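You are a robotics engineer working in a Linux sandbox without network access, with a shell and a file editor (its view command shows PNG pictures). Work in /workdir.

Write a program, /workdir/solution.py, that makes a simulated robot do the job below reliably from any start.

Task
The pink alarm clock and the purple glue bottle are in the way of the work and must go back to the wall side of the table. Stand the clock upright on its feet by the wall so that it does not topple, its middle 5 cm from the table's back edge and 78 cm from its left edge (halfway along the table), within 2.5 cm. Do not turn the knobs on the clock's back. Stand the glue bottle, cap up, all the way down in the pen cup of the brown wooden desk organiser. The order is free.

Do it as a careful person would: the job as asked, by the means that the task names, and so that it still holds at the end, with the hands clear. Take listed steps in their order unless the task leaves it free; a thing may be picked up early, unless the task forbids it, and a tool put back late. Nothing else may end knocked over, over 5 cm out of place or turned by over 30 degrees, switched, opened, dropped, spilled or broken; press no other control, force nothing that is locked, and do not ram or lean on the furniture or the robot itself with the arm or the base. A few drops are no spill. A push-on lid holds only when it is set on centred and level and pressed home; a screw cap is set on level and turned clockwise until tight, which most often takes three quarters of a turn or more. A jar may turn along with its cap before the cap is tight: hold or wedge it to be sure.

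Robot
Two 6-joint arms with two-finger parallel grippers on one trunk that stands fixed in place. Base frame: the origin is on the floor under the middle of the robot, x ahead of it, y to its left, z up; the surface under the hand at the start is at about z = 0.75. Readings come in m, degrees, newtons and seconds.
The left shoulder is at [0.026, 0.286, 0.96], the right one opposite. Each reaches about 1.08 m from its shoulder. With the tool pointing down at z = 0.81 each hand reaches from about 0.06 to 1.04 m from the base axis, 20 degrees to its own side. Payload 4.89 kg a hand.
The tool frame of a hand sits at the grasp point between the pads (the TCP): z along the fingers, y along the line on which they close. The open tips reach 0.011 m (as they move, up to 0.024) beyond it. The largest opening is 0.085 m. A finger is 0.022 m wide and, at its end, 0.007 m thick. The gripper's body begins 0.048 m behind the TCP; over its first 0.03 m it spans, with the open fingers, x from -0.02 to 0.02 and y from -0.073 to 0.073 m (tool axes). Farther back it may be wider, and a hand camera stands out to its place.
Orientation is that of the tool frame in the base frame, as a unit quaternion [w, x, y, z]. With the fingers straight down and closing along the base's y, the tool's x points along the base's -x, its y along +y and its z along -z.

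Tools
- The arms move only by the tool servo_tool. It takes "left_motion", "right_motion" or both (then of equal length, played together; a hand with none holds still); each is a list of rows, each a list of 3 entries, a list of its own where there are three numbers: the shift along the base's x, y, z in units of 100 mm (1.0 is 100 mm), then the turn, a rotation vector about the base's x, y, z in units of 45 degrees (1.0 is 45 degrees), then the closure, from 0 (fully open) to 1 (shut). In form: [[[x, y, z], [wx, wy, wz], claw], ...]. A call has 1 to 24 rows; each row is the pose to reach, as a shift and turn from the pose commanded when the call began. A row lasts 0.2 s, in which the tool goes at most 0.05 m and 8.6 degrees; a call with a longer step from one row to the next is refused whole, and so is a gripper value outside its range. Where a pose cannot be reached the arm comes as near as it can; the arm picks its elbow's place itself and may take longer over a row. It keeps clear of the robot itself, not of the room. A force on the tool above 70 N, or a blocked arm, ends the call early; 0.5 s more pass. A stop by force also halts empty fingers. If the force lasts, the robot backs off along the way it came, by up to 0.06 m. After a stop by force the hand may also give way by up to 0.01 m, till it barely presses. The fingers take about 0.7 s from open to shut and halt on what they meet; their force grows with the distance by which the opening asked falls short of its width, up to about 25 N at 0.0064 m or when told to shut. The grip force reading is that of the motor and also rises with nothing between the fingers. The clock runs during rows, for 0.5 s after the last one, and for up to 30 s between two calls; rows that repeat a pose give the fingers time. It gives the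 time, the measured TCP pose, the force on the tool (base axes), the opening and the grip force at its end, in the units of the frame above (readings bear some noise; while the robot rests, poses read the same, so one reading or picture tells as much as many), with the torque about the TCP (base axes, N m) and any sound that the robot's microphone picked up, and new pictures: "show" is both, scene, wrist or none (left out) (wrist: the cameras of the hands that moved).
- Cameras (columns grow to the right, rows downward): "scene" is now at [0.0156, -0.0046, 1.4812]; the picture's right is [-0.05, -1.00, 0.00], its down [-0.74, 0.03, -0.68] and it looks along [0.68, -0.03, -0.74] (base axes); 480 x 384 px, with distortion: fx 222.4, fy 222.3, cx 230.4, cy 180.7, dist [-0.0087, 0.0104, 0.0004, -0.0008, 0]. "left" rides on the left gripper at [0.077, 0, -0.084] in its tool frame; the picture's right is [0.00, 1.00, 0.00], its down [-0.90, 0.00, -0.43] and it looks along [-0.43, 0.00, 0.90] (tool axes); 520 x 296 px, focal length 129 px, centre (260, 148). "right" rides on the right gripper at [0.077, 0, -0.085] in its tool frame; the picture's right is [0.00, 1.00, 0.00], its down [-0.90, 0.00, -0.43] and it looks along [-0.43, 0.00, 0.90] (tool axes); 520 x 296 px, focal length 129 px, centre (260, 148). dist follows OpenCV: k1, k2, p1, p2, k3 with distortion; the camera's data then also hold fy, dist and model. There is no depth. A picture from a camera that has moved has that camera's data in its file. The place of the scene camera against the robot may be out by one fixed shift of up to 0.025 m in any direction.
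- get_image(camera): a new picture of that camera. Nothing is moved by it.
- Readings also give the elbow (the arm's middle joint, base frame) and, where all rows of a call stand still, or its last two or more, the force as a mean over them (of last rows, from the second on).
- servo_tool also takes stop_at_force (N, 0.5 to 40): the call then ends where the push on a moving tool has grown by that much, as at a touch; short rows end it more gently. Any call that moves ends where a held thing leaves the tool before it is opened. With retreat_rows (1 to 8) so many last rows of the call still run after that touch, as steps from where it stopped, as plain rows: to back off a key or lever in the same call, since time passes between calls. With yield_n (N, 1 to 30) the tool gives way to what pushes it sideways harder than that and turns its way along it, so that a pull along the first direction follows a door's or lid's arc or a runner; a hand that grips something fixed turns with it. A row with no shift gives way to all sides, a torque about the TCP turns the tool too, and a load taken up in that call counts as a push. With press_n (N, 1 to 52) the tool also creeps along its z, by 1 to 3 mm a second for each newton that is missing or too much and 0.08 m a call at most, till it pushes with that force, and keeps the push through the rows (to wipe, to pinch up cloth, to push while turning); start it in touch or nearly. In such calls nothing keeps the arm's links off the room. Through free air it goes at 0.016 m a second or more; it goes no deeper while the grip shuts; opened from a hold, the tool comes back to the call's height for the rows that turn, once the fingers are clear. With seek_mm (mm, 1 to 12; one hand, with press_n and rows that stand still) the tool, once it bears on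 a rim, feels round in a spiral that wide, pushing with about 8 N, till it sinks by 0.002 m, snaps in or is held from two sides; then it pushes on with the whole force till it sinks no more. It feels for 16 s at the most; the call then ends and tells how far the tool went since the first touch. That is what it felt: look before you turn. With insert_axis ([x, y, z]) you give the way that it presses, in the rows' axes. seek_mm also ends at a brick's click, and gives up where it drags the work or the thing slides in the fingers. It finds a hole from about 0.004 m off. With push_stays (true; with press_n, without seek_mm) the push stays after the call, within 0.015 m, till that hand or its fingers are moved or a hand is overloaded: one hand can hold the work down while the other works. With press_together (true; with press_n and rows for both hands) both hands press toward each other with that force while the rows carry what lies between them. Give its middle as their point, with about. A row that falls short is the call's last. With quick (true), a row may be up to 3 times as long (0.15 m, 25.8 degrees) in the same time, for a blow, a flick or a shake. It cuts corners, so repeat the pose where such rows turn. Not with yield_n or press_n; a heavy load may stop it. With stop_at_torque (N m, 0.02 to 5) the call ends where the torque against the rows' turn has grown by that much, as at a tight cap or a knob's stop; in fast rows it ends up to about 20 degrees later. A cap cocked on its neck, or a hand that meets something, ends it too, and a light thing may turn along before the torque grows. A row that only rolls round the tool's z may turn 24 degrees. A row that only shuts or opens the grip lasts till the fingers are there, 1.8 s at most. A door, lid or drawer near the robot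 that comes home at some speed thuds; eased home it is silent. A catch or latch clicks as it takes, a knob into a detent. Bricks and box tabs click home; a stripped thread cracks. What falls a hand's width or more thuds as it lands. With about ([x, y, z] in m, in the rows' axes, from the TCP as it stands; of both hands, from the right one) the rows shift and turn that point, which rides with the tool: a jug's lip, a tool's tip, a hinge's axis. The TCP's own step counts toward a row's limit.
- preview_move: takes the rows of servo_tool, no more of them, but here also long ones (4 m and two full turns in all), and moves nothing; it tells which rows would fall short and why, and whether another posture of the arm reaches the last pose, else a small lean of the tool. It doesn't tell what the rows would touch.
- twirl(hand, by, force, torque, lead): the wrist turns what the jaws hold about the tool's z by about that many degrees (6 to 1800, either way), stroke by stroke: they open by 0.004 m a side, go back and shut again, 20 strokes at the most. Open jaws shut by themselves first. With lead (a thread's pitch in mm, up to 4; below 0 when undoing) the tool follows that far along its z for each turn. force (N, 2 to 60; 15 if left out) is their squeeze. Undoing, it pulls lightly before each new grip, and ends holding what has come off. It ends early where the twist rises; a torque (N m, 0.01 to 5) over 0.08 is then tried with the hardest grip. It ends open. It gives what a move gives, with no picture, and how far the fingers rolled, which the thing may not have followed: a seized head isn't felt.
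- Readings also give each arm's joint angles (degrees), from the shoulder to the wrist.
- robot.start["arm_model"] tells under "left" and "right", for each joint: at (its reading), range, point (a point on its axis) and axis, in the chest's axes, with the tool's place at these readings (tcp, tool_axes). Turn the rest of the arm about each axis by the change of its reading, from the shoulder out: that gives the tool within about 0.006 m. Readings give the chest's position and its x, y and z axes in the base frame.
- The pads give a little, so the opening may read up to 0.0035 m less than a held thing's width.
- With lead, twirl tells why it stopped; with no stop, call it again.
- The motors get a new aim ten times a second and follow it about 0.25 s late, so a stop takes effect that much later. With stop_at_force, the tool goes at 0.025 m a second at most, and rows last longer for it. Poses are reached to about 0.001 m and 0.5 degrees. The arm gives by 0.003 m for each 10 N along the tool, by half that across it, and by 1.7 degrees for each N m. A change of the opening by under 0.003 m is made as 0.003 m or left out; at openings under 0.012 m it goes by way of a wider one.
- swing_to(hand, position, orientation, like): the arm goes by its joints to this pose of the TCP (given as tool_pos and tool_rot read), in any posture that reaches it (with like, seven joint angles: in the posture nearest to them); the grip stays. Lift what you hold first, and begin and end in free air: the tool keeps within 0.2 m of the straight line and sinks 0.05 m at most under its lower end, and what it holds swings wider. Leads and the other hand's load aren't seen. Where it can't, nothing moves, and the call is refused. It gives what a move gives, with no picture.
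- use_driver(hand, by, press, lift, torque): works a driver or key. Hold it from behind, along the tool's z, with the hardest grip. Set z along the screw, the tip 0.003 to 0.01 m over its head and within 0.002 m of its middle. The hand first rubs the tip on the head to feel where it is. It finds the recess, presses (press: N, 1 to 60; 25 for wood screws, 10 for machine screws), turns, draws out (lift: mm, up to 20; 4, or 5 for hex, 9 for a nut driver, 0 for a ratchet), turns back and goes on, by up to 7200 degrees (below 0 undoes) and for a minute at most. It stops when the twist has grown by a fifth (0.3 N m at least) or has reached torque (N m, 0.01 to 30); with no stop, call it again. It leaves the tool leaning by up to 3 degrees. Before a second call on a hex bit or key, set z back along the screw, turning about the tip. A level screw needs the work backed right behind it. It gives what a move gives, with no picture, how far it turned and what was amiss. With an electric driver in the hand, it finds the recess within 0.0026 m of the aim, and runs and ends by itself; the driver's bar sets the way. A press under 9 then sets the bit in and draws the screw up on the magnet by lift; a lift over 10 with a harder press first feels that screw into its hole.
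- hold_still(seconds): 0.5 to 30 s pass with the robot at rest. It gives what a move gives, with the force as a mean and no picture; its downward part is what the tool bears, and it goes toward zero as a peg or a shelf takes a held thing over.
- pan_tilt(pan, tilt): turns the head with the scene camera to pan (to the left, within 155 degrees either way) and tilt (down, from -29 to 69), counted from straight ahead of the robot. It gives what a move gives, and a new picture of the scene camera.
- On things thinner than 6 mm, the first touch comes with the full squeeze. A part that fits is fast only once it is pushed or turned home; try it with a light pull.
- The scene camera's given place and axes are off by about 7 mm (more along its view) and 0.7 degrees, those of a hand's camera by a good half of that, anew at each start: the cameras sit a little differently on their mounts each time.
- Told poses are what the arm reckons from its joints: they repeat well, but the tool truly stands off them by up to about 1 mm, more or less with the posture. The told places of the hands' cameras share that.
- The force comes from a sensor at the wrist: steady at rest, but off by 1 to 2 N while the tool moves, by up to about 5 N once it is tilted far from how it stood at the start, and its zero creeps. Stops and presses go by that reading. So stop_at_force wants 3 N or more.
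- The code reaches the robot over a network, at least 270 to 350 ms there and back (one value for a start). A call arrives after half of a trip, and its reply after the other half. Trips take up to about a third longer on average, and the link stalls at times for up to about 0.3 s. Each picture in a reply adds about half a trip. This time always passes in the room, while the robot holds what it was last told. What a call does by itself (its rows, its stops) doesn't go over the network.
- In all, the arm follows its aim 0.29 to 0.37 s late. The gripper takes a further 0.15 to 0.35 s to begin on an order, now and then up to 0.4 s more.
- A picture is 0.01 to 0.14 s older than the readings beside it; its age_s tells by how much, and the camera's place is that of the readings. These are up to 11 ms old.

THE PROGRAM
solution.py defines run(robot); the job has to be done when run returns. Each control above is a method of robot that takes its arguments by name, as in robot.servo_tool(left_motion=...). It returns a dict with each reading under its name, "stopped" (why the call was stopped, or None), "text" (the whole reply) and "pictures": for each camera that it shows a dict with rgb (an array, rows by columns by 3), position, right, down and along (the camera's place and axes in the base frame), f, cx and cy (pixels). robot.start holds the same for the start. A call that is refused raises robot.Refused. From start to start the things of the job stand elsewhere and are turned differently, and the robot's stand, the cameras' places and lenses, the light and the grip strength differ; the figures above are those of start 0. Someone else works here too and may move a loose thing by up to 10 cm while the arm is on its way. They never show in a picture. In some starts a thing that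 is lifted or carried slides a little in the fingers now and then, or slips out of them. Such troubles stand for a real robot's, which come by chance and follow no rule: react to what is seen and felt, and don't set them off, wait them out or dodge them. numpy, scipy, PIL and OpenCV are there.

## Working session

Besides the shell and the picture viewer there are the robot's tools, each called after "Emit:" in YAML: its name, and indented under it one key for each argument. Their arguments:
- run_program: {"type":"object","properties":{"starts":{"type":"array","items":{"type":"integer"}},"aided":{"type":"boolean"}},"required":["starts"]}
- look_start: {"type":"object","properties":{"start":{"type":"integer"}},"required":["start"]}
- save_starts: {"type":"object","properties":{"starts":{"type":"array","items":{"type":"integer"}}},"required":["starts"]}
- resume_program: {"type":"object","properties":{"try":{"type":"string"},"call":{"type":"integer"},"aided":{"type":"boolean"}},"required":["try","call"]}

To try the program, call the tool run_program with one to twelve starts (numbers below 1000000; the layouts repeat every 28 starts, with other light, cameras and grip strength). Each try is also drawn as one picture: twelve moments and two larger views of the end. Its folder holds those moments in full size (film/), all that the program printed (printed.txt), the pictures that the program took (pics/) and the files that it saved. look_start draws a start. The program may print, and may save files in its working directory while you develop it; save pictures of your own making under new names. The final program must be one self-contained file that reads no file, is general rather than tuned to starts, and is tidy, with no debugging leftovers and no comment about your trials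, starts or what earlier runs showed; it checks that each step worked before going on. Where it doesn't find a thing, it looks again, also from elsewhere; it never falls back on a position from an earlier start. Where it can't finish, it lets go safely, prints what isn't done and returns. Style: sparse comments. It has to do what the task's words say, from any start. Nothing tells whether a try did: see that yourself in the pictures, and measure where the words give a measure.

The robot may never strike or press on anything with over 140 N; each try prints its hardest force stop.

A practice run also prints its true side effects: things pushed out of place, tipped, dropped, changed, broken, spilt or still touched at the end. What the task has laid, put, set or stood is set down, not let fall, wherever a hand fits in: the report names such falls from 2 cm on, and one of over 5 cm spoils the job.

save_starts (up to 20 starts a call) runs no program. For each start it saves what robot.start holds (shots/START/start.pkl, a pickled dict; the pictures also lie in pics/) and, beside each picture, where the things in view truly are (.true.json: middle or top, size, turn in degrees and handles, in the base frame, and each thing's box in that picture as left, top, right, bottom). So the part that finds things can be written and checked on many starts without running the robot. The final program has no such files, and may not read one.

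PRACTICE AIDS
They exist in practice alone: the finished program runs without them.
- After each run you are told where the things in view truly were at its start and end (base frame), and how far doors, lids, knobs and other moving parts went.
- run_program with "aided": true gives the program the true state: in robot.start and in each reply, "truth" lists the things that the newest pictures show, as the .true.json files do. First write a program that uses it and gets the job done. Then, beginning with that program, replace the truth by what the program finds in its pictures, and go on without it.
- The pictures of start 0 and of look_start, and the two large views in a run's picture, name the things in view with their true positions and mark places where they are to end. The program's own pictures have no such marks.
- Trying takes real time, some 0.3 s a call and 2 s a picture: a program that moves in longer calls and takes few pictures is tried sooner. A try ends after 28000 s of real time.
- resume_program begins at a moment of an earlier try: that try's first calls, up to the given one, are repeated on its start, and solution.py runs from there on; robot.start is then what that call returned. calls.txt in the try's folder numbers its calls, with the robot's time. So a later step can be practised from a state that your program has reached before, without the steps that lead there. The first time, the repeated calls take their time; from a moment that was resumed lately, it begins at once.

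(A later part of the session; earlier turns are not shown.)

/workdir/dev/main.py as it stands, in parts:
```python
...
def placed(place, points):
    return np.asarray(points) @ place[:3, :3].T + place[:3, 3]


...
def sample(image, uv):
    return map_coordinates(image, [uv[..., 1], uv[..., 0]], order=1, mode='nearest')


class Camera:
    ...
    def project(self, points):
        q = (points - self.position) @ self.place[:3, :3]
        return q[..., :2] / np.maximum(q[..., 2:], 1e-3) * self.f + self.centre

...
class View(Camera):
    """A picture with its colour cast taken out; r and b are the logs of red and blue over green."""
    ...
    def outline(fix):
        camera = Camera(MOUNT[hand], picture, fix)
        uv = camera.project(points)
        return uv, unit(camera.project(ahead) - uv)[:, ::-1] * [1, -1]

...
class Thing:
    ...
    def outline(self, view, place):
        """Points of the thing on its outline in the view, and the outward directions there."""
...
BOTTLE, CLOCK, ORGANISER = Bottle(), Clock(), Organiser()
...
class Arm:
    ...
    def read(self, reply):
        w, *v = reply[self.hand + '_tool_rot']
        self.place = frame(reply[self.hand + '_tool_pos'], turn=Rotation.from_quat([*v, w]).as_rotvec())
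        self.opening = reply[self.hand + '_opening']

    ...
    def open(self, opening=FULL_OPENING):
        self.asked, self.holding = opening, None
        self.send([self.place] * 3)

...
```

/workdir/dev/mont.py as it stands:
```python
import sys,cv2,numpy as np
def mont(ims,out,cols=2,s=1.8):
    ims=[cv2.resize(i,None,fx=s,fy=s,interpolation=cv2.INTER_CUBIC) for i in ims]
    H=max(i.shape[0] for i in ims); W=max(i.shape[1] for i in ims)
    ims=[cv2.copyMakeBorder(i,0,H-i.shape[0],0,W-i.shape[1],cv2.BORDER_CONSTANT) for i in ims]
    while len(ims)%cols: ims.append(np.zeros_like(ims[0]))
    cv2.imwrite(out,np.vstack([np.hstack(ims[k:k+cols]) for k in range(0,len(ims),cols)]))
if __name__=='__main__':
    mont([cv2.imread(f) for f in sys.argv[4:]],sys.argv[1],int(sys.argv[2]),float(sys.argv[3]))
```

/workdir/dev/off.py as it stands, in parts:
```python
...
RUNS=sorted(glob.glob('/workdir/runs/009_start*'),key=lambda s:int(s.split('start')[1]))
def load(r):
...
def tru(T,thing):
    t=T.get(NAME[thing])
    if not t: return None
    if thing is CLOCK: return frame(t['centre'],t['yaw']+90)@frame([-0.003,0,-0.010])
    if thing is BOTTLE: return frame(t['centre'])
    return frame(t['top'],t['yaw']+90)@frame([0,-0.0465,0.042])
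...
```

```bash
cd /workdir; cat dev/off.py dev/t_cover.py dev/hook.py dev/pv.py dev/x_reach.py; cat runs/020_start14/notes.txt | head -80
```

```text
import pickle,glob,sys,os,time,numpy as np,cv2
sys.path[:0]=['/workdir/dev','/workdir']
import main as M
from main import *
from mont import mont
np.set_printoptions(precision=1,suppress=True,linewidth=200)
RUNS=sorted(glob.glob('/workdir/runs/009_start*'),key=lambda s:int(s.split('start')[1]))
def load(r):
    L=pickle.load(open(r+'/log.pkl','rb')); cf=r+'/cal2.pkl'
    if not os.path.exists(cf):
        C={}
        for l in L:
            if l['tag'] in('park','b_back','c_hover') and C.get(l['cam'],(0,0))[1]<.97: C[l['cam']]=calibrate(l['pic'],l['cam'])
        pickle.dump(C,open(cf,'wb'))
    C=pickle.load(open(cf,'rb'))
    for l in L: l['fix']=C[l['cam']][0] if l['cam'] in C else np.zeros(6)
    return L
NAME={CLOCK:'alarm clock',BOTTLE:'glue bottle',ORGANISER:'organiser pen cup'}
def tru(T,thing):
    t=T.get(NAME[thing])
    if not t: return None
    if thing is CLOCK: return frame(t['centre'],t['yaw']+90)@frame([-0.003,0,-0.010])
    if thing is BOTTLE: return frame(t['centre'])
    return frame(t['top'],t['yaw']+90)@frame([0,-0.0465,0.042])
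def draw(view,rgb,thing,place):
    p,n=thing.outline(view,place); uv=view.project(placed(place,p))
    c=view.project(place[:3,3]); half=max(20,np.abs(uv-c).max()*1.4) if len(uv) else 40; s=190/half
    A=np.array([[s,0,190-s*c[0]],[0,s,190-s*c[1]]])
    im=cv2.warpAffine(np.ascontiguousarray(rgb[:,:,::-1]),A,(380,380),flags=cv2.INTER_CUBIC)
    for u in uv: cv2.circle(im,tuple((A@np.r_[u,1]).round().astype(int)),1,(0,255,0),-1)
    for u in thing.edges(view,place,2)[2]: cv2.circle(im,tuple((A@np.r_[u,1]).round().astype(int)),1,(255,255,0),-1)
    return im
exec(open('/workdir/dev/off.py').read())
D=[load(r) for r in RUNS]
for thing,tags in ((CLOCK,['c_pre','c_at','c_above','c_low','c_back']),(BOTTLE,['b_pre','b_at','b_above','b_back','b_check'])):
    for tag in tags:
        out=[]
        for L in D:
            ls=[l for l in L if l['tag']==tag][:1]
            if not ls: continue
            l=ls[0]; p=tru(l['truth'],thing); v=View(l['pic'],l['fix']); ab=0.85 if tag in('b_back','b_check') else 0
            sl=np.array([0.002, 0.002, 0.01, 0.03, 0.03, 0.001]) if ab else thing.slack(p)
            f,q=thing.fit([v],p,sl); f2,q2=thing.fit([v],moved(p,[0,0.03,0]),sl)
            out.append('%.2f/%.2f(%.2f)'%(q,thing.cover(v,f,ab),thing.cover(v,f2,ab)))
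        print(tag,*out)
out=[]
for L in D:
    for l in [l for l in L if l['tag'] in('b_cuplook',)][:1]:
        v=View(l['pic'],l['fix']); p=frame(np.array(l['truth']['organiser pen cup']['top'])+[.001,.005,.068])
        f,q=BOTTLE.fit([v],p,np.array([0.002, 0.002, 0.01, 0.03, 0.03, 0.001])); out.append('%.2f/%.2f %.0f'%(q,BOTTLE.cover(v,f,.85),change(p,f)[0][2]*1000))
print('empty',out)


# ---- development hook ----
import pickle as _pk
def note(*a):
    with open('notes.txt', 'a') as f, np.printoptions(suppress=True, linewidth=250, precision=4): print(*a, file=f)
def _d(p):
    if p is None: return None
    return '%s yaw %.1f tilt %.1f' % (np.round(p[:3, 3], 4), np.degrees(np.arctan2(-p[0, 1], p[1, 1])), tilt(p))
def _wrap(cls, name, show, static=False):
    f = getattr(cls, name)
    def g(*a, **k):
        _depth[0] += 1
        try: r = f(*a, **k)
        finally: _depth[0] -= 1
        s = show(a, r)
        if s: note('  ', name, s)
        return r
    setattr(cls, name, staticmethod(g) if static else g)
_depth = [0]
import inspect as _in
_wrap(Thing, 'search', lambda a, r: f'{a[0].name} {_d(r)}')
_wrap(Thing, 'fit', lambda a, r: None if any(f.function == 'search' for f in _in.stack(0)[:6]) else f'{a[0].name} {_d(r[0])} q {r[1]:.2f} moved {np.round(change(a[2], r[0])[0] * 1000, 1)} {np.round(np.degrees(change(a[2], r[0])[1]), 1)}')
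_wrap(Job, 'plan', lambda a, r: f'{r[0].hand} {_d(r[1].hand)}')
_wrap(Job, 'clock_goal', lambda a, r: f'{r}')
_wrap(Job, 'lower', lambda a, r: f'gap {r:.4f}', True)
_te, _cal = table_edge, calibrate
def table_edge(*a):
    r = _te(*a); note('   edge', a[1], r); return r
def calibrate(*a):
    r = _cal(*a); note('   calibrate', a[1], r[1]); return r
class _Proxy:
    def __init__(self, robot):
        self._r, self.start, self.Refused, self.log = robot, robot.start, robot.Refused, [('start', None, robot.start)]
    def __getattr__(self, name):
        def call(**k):
            try: r = getattr(self._r, name)(**k)
            except self.Refused as e:
                self.log.append((name, k, str(e))); note('REFUSED', name, e); raise
            self.log.append((name, k, r))
            if name == 'servo_tool':
                h = 'left' if 'left_motion' in k else 'right'
                note(len(self.log) - 1, 'servo', h, r['time_s'], r[h + '_tool_pos'], r[h + '_ft_force'], r[h + '_opening'], (r['stopped'] or '')[:70], [l for l in r['text'].split('\n') if 'sound' in l or 'heard' in l] or '')
            elif name == 'preview_move':
                if 'fall short' in r['text']: note(len(self.log) - 1, 'preview', list(k), r['text'][:140].replace('\n', ' '))
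            else:
                T = {t['name']: t for t in r.get('truth', [])}
                note(len(self.log) - 1, name, k, [(n[:6], T[n]['centre'], T[n]['yaw'], T[n]['tilt']) for n in ('alarm clock', 'glue bottle') if n in T] or '')
            return r
        return call
_run = run
def run(robot):
    p = _Proxy(robot)
    try: _run(p)
    finally: _pk.dump(p.log, open('calls.pkl', 'wb'))
import pickle,sys,numpy as np
sys.path[:0]=['/workdir/dev']
from mont import mont
ims=[]
for a in sys.argv[3:]:
    r,ks=a.split(':'); L=pickle.load(open(f'/workdir/runs/{r}/calls.pkl','rb'))
    for k in ks.split(','):
        ims+=[np.ascontiguousarray(p['rgb'][:,:,::-1]) for p in L[int(k)][2]['pictures'].values()]
mont(ims,'/tmp/a.png',int(sys.argv[1]),float(sys.argv[2]))

def run(robot):
    job = Job(robot); job.park()
    n = [0]; _re = Arm.reaches
    def re(self, *p): n[0] += 1; return _re(self, *p)
    Arm.reaches = re
    f = open('notes.txt', 'a')
    for tx, ty in ((0.599, 0.17), (0.649, -0.08)):
        goal = frame([tx + .368, ty - .249, .822], -15)
        job.places = {CLOCK: frame([tx - .139, ty - .211, .811])}
        for x in (0.22, 0.27, 0.35, 0.5):
            row = []
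            for y in (0.39, 0.29, 0.18, 0.05, -0.08, -0.18):
                n[0] = 0
                try:
                    a, g = job.plan(BOTTLE, frame([x, y, .818]), goal)
                    row.append('%s y%.0f l%.0f n%d' % (a.hand[0], np.degrees(np.arctan2(-g.hand[0, 1], g.hand[1, 1])), 180 - tilt(g.hand), n[0]))
                except Trouble: row.append('NONE')
            print('bottle', tx, ty, x, row, file=f, flush=True)
    job.places = {}
    for tx, ty in ((0.599, 0.17), (0.599, -0.08), (0.649, -0.08), (0.649, 0.17)):
        goal = frame([tx + .355, ty, .811])
        for dx, dy in ((0, 0), (-.1, 0), (-.07, -.07), (-.07, .07)):
            row = []
            for yaw in (0, -30, 30, -70, 70):
                n[0] = 0
                try:
                    a, g = job.plan(CLOCK, frame([tx - .142 + dx, ty - .211 + dy, .811], yaw), goal)
                    row.append('%s y%.0f l%.0f n%d' % (a.hand[0], np.degrees(np.arctan2(-g.hand[0, 1], g.hand[1, 1])), 180 - tilt(g.hand), n[0]))
                except Trouble: row.append('NONE')
            print('clock', tx, ty, dx, dy, row, file=f, flush=True)
1 servo left 2.7 [0.6995, 0.5197, 1.1] [-1.8, -1.8, 0.6] 0.0853  
2 servo right 5.3 [0.6995, -0.5199, 1.1007] [0.0, -0.1, 0.7] 0.0853  
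3 get_image {'camera': 'left'} 
   calibrate left 1.0
4 get_image {'camera': 'right'} 
   calibrate right 1.0
5 pan_tilt {'pan': 0, 'tilt': 47} 
   search the alarm clock [ 0.4724 -0.0939  0.811 ] yaw 3.0 tilt 0.0
6 pan_tilt {'pan': 0, 'tilt': 47} 
   search the desk organiser [ 0.9991 -0.1859  0.7961] yaw 2.7 tilt 0.0
7 pan_tilt {'pan': 0, 'tilt': 47} 
   search the glue bottle [0.2753 0.2867 0.818 ] yaw -0.3 tilt 0.0
8 preview ['right_motion'] right hand would fall short: row 4, 5, 6 (row 4: the arm would meet the other arm; short by 0.038 m and 0.0 degrees; another posture of the 
9 preview ['right_motion'] right hand would fall short: row 5, 6 (row 5: the arm would meet the other arm; short by 0.075 m and 0.0 degrees; another posture of the arm
   plan right [0.2777 0.2775 0.8666] yaw 104.7 tilt 135.0
11 servo right 18.6 [0.2905, 0.2298, 1.0153] [0.9, -1.4, 1.6] 0.0853  
12 get_image {'camera': 'right'} 
   search the glue bottle [0.2688 0.275  0.818 ] yaw -0.0 tilt 0.0
13 servo right 21.2 [0.291, 0.2297, 1.0153] [0.4, -1.3, 1.5] 0.0552  
14 servo right 23.0 [0.2827, 0.2216, 0.9129] [0.8, -1.6, 1.5] 0.0552  
15 get_image {'camera': 'right'} 
   fit the glue bottle [0.2687 0.2751 0.8179] yaw 1.7 tilt 0.0 q 1.00 moved [-0.1  0.  -0.1] [-0.  -0.   1.7]
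   fit the glue bottle [0.2687 0.2752 0.8178] yaw -0.2 tilt 0.0 q 1.00 moved [-0.   0.1 -0.1] [ 0.   0.  -1.9]
16 servo right 26.0 [0.2714, 0.2658, 0.8663] [0.4, -1.5, 1.3] 0.0552  
17 get_image {'camera': 'right'} 
   fit the glue bottle [0.2685 0.2748 0.8179] yaw 1.3 tilt 0.0 q 0.99 moved [-0.3 -0.2  0. ] [ 0.  -0.  -0.4]
18 servo right 28.7 [0.2714, 0.2659, 0.8665] [0.2, -1.6, 1.5] 0.0309  
19 servo right 31.2 [0.2717, 0.2657, 1.0353] [0.2, -1.3, 0.5] 0.0309  
20 servo right 36.2 [0.9199, -0.118, 1.0356] [-0.1, 0.2, 0.0] 0.0309  
21 get_image {'camera': 'right'} 
   search the desk organiser [ 0.9647 -0.1805  0.7962] yaw -0.1 tilt 0.0
22 servo right 38.5 [0.956, -0.1258, 1.0191] [0.0, 0.3, -0.3] 0.0309  
23 get_image {'camera': 'right'} 
   fit the glue bottle [ 0.9648 -0.1283  0.9691] yaw -15.1 tilt 0.7 q 0.87 moved [-0.1  0.2 -1.4] [-0.5 -0.1 -0.1]
   fit the desk organiser [ 0.9646 -0.1802  0.7962] yaw -0.1 tilt 0.1 q 0.80 moved [-0.1  0.2 -0. ] [-0.  0. -0.]
24 servo right 40.2 [0.9572, -0.1271, 1.0118] [-0.5, 0.2, 0.2] 0.0309  
25 servo right 46.0 [0.957, -0.127, 0.8924] [0.1, 0.4, 0.2] 0.0304  
26 servo right 47.2 [0.957, -0.1259, 0.8873] [-0.1, 0.2, 0.3] 0.0304  
27 servo right 50.0 [0.9565, -0.1264, 0.8712] [0.4, -0.1, 1.8] 0.0304 stopped in row 10 (right hand): the force on the tool changed by as mu 
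   lower gap -0.0010
28 servo right 52.0 [0.9564, -0.1273, 0.871] [0.2, 0.0, 0.6] 0.0384  
29 servo right 54.2 [0.9084, -0.115, 0.9207] [0.0, -0.1, 0.2] 0.0384  
30 servo right 56.5 [0.9084, -0.1148, 0.921] [-0.3, 0.1, 0.1] 0.0853  
31 get_image {'camera': 'right'} 
   fit the glue bottle [ 0.9658 -0.1295  0.8215] yaw -15.1 tilt 0.1 q 0.24 moved [ 0.1 -0.8 -0.6] [ 0.1 -0.   0. ]
32 servo right 61.0 [0.7003, -0.5197, 1.1004] [-0.1, -0.2, 0.8] 0.0853  
34 servo left 63.7 [0.6996, 0.7499, 1.03] [-0.4, -0.9, 0.0] 0.0853  
35 get_image {'camera': 'left'} 
   edge 1 0.8989442506658617
37 servo left 69.0 [0.8502, 0.1193, 0.9996] [-0.6, -1.1, -0.2] 0.0853  
38 get_image {'camera': 'left'} 
   edge 0 0.994564645860407
   clock_goal [0.94456465 0.11894425 0.811     ]
39 servo left 73.0 [0.7, 0.5197, 1.0999] [-0.9, -1.5, 0.7] 0.0853  
40 pan_tilt {'pan': 0, 'tilt': 47} 
   search the alarm clock [ 0.472  -0.0935  0.811 ] yaw 3.6 tilt 0.0
   plan left [ 0.475  -0.0933  0.8365] yaw 3.6 tilt 130.0
42 servo left 79.7 [0.4208, -0.0972, 0.9816] [-1.6, -1.3, 0.0] 0.0853  
43 get_image {'camera': 'left'} 
   search the alarm clock [ 0.4564 -0.0914  0.8106] yaw -0.2 tilt 0.1
44 servo left 82.0 [0.4211, -0.0969, 0.9816] [-1.1, -1.2, 0.2] 0.0853  
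45 servo left 83.8 [0.4098, -0.0913, 0.8776] [-1.7, -2.2, 1.1] 0.0853  
46 get_image {'camera': 'left'} 
   fit the alarm clock [ 0.4566 -0.0914  0.8102] yaw -0.1 tilt 0.3 q 0.76 moved [ 0.2 -0.  -0.4] [-0.1 -0.1  0.1]
   fit the alarm clock [ 0.4567 -0.0914  0.8102] yaw -0.1 tilt 0.3 q 0.80 moved [ 0.1 -0.  -0. ] [-0. -0. -0.]
47 servo left 86.8 [0.4597, -0.0911, 0.8357] [-2.2, -2.0, 0.5] 0.0853  
48 get_image {'camera': 'left'} 
   fit the alarm clock [ 0.4537 -0.0912  0.8096] yaw 1.6 tilt 0.3 q 0.29 moved [-2.9  0.2 -0.6] [ 0.  -0.   1.7]
49 servo left 88.9 [0.4595, -0.091, 0.8356] [-2.1, -1.9, 0.7] 0.0853  
50 servo left 91.1 [0.4055, -0.0905, 0.88] [-2.0, -1.5, 0.5] 0.0853  
51 servo left 92.8 [0.4056, -0.0905, 0.8801] [-1.4, -1.5, 0.4] 0.0853  
52 servo left 94.4 [0.4056, -0.0905, 0.8801] [-1.4, -1.6, 0.6] 0.0853  
53 servo left 99.8 [0.7004, 0.5197, 1.1004] [-1.1, -1.6, -0.2] 0.0853  
54 servo right 101.4 [0.7006, -0.5196, 1.1] [0.1, -0.5, 0.6] 0.0853  
56 servo left 104.1 [0.6996, 0.75, 1.0308] [-0.5, -0.8, 1.0] 0.0853  
57 get_image {'camera': 'left'} 
   edge 1 0.8987177279801206
59 servo left 110.4 [0.85, 0.1193, 0.9992] [-1.1, -0.4, 0.0] 0.0853  
60 get_image {'camera': 'left'} 
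   edge 0 0.9944005460350714
```

View /workdir/start0/pics/000_scene.png

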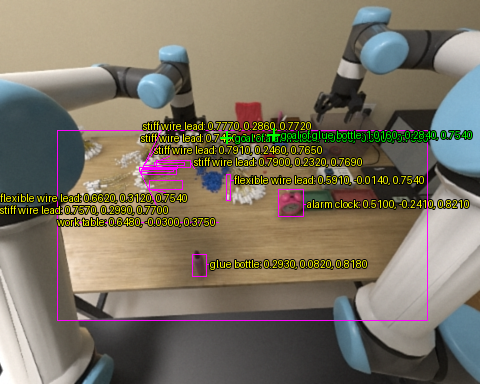

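```bash
cd /workdir; python3 dev/pv.py 2 1.4 020_start14:46,48 020_start9:46,48; grep -n "get_image\|fit the alarm" runs/020_start9/notes.txt | tail -22
```

```text
3:3 get_image {'camera': 'left'} 
5:4 get_image {'camera': 'right'} 
17:12 get_image {'camera': 'right'} 
21:15 get_image {'camera': 'right'} 
25:17 get_image {'camera': 'right'} 
30:21 get_image {'camera': 'right'} 
33:23 get_image {'camera': 'right'} 
44:31 get_image {'camera': 'right'} 
48:35 get_image {'camera': 'left'} 
51:38 get_image {'camera': 'left'} 
59:43 get_image {'camera': 'left'} 
63:46 get_image {'camera': 'left'} 
64:   fit the alarm clock [ 0.4576 -0.0914  0.8108] yaw 0.9 tilt 0.2 q 0.79 moved [ 0.  -0.2  0.1] [ 0.  -0.1 -0.3]
65:   fit the alarm clock [ 0.4577 -0.0915  0.8109] yaw 0.5 tilt 0.2 q 0.81 moved [ 0.1 -0.1  0. ] [-0.  -0.  -0.5]
67:48 get_image {'camera': 'left'} 
68:   fit the alarm clock [ 0.458  -0.0916  0.8108] yaw 0.6 tilt 0.3 q 0.35 moved [ 0.5 -0.3 -0.1] [-0.  -0.1 -0.3]
73:53 get_image {'camera': 'left'} 
74:   fit the alarm clock [0.9515 0.1223 0.8809] yaw -0.2 tilt 1.9 q 0.64 moved [-0.1 -0.8 -0.7] [-0.1 -1.9 -0.3]
76:55 get_image {'camera': 'left'} 
77:   fit the alarm clock [0.9515 0.1225 0.8614] yaw -0.3 tilt 0.5 q 0.61 moved [-0.5  0.3  0.4] [ 0.2 -0.4 -0.3]
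85:62 get_image {'camera': 'left'} 
86:   fit the alarm clock [0.9491 0.1242 0.8105] yaw -1.1 tilt 0.7 q 0.91 moved [-2.6  1.5 -0.5] [-0.1 -0.6 -1.1]
```

View /tmp/a.png

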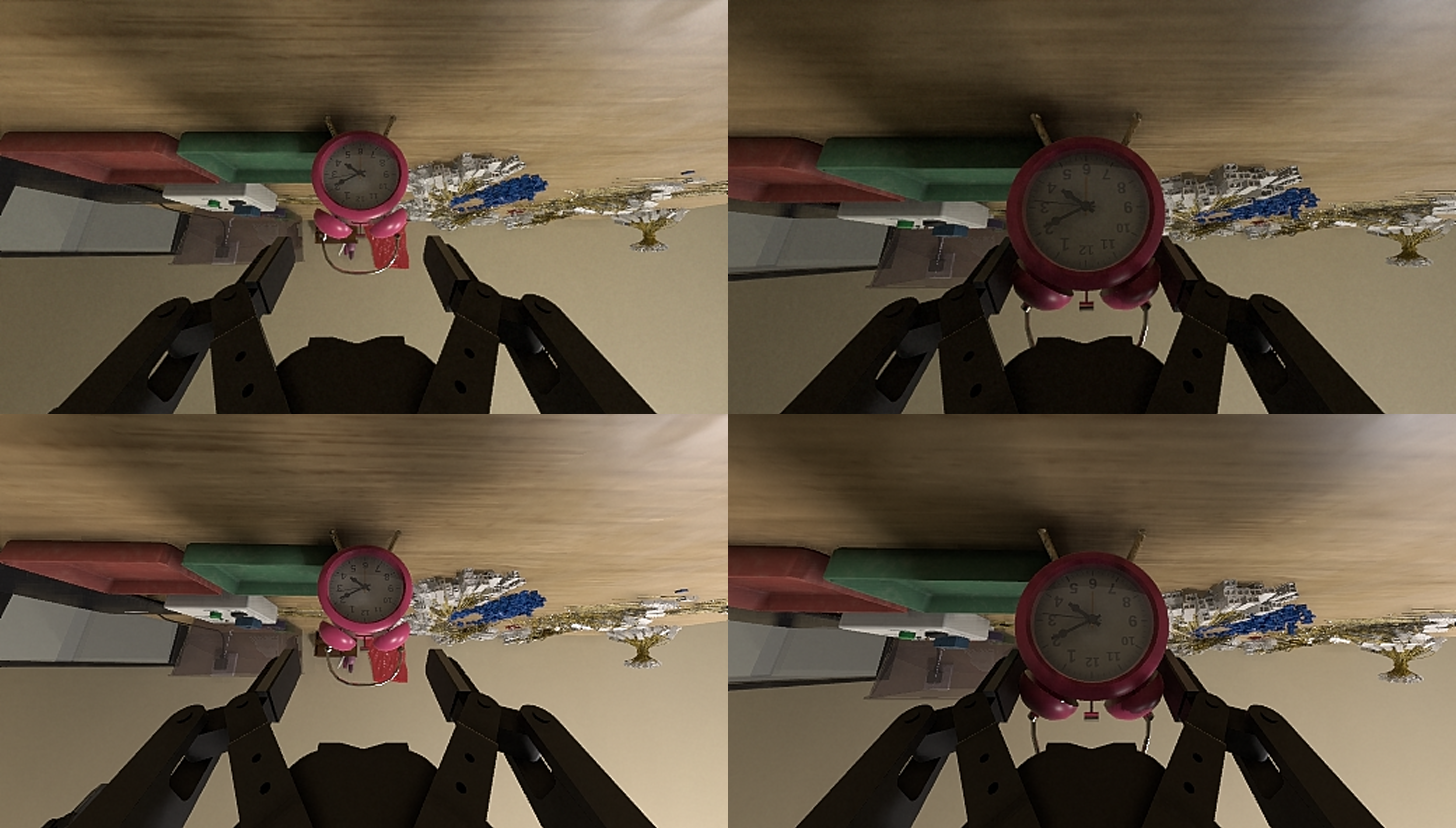

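```bash
cd /workdir; cat > dev/t_col.py <<'E'
exec(open('/workdir/dev/off.py').read())
np.set_printoptions(precision=2)
D=[load(r) for r in RUNS]
for tag in ('c_pre','c_at','c_above','c_low'):
    for L in D[:9]:
        ls=[l for l in L if l['tag']==tag][:1]
        if not ls: continue
        l=ls[0]; p=tru(l['truth'],CLOCK); v=View(l['pic'],l['fix'])
        pts,n=CLOCK.outline(v,p); depth=max(1.5,0.004*v.f/np.linalg.norm(v.position-p[:3,3]))
        uv=v.project(placed(p,pts))
        i=uv-depth*n
        r,b=sample(v.r,i),sample(v.b,i)
        print(tag,'r',np.percentile(r,[5,25,50,75]),'b/r',np.percentile(b/r,[5,25,50,75]),'light',np.percentile(sample(v.light,i),[5,50]))
# red tray, red bag
L=pickle.load(open('runs/020_start14/calls.pkl','rb')); v=View(L[48][2]['pictures']['left'])
for n,u in (('tray',(30,110)),('tray',(20,130)),('wood',(100,60)),('wood dark',(250,70))): print(n,v.r[u[1],u[0]],v.b[u[1],u[0]]/v.r[u[1],u[0]])
v=View(L[46][2]['pictures']['left'])
for n,u in (('tray',(30,110)),('tray',(60,120)),('bag',(280,185))): print(n,v.r[u[1],u[0]],v.b[u[1],u[0]]/v.r[u[1],u[0]])
E
python3 dev/t_col.py
```

```text
c_pre r [0.53 0.86 0.96 1.  ] b/r [0.26 0.32 0.35 0.39] light [41.43 73.54]
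c_pre r [0.5  0.88 0.96 1.  ] b/r [0.23 0.3  0.34 0.38] light [44.11 84.72]
c_pre r [0.48 0.76 0.93 0.97] b/r [0.18 0.27 0.32 0.37] light [40.64 82.66]
c_pre r [0.51 0.8  0.9  0.95] b/r [0.22 0.27 0.32 0.36] light [45.48 83.92]
c_pre r [0.49 0.84 0.93 0.96] b/r [0.28 0.36 0.4  0.44] light [44.88 87.36]
c_pre r [0.5  0.81 0.93 0.97] b/r [0.18 0.27 0.33 0.37] light [44.05 83.07]
c_pre r [0.51 0.84 0.94 0.99] b/r [0.19 0.28 0.31 0.34] light [47.49 85.68]
c_pre r [0.46 0.82 0.92 0.97] b/r [0.2  0.27 0.31 0.36] light [ 62.11 114.77]
c_pre r [0.43 0.84 0.92 0.96] b/r [0.2  0.26 0.32 0.36] light [52.56 92.17]
c_at r [0.26 0.72 0.91 1.  ] b/r [-1.42  0.09  0.18  0.26] light [12.44 33.84]
c_at r [0.26 0.73 0.91 1.02] b/r [-1.73  0.08  0.15  0.26] light [14.21 38.03]
c_at r [0.19 0.6  0.85 0.98] b/r [-1.55  0.09  0.16  0.22] light [13.85 40.09]
c_at r [0.29 0.64 0.86 0.95] b/r [-1.23  0.05  0.14  0.21] light [15.86 38.69]
c_at r [0.22 0.67 0.87 0.94] b/r [-1.84  0.14  0.21  0.32] light [16.35 40.78]
c_at r [0.26 0.72 0.91 0.99] b/r [-1.35  0.09  0.16  0.24] light [14.07 38.26]
c_at r [0.27 0.64 0.88 0.98] b/r [-1.78  0.07  0.13  0.21] light [15.43 42.1 ]
c_at r [0.25 0.61 0.85 0.95] b/r [-1.71  0.07  0.13  0.21] light [21.4  53.64]
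c_at r [0.28 0.66 0.86 0.95] b/r [-1.37  0.1   0.16  0.23] light [17.58 46.34]
c_above r [0.21 0.64 0.89 1.01] b/r [-1.55  0.18  0.26  0.34] light [16.67 41.53]
c_above r [0.23 0.63 0.95 1.05] b/r [-1.57  0.16  0.23  0.31] light [17.94 39.21]
c_above r [0.25 0.61 0.91 0.98] b/r [-0.62  0.15  0.24  0.32] light [23.93 54.89]
c_above r [0.31 0.64 0.86 0.96] b/r [-0.33  0.15  0.22  0.29] light [25.03 51.06]
c_above r [0.16 0.6  0.89 0.96] b/r [-1.64  0.24  0.31  0.39] light [22.51 52.96]
c_above r [0.54 0.81 0.91 0.97] b/r [0.09 0.22 0.29 0.35] light [25.24 63.2 ]
c_above r [0.23 0.71 0.9  1.01] b/r [-1.39  0.15  0.22  0.3 ] light [19.86 48.26]
c_above r [0.21 0.66 0.91 1.01] b/r [-1.58  0.13  0.21  0.31] light [24.21 54.13]
c_above r [0.23 0.59 0.88 0.95] b/r [-1.04  0.16  0.24  0.29] light [25.8  58.32]
c_low r [0.4  0.68 0.85 0.96] b/r [-0.18  0.21  0.29  0.35] light [16.88 47.36]
c_low r [0.22 0.63 0.9  1.03] b/r [-1.6   0.16  0.23  0.3 ] light [18.06 38.87]
c_low r [0.28 0.63 0.9  0.98] b/r [-0.38  0.15  0.23  0.3 ] light [21.09 49.5 ]
c_low r [0.28 0.6  0.86 0.98] b/r [-0.53  0.15  0.22  0.28] light [19.86 42.17]
c_low r [0.16 0.59 0.86 0.95] b/r [-1.89  0.23  0.32  0.38] light [20.86 50.72]
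c_low r [0.25 0.71 0.92 1.04] b/r [-1.21  0.15  0.22  0.29] light [17.4  43.06]
c_low r [0.21 0.64 0.86 0.98] b/r [-1.59  0.11  0.22  0.29] light [25.33 57.99]
c_low r [0.28 0.64 0.9  0.98] b/r [-0.82  0.19  0.26  0.3 ] light [22.36 51.59]
tray 0.6977489 -0.31151125
tray 0.54921556 -0.12897721
wood 0.24924773 -2.2324247
wood dark 0.19272423 -1.6966302
tray 0.58811617 -0.15077958
tray 0.62471855 -0.13581502
bag 0.26610106 -0.15894394
```

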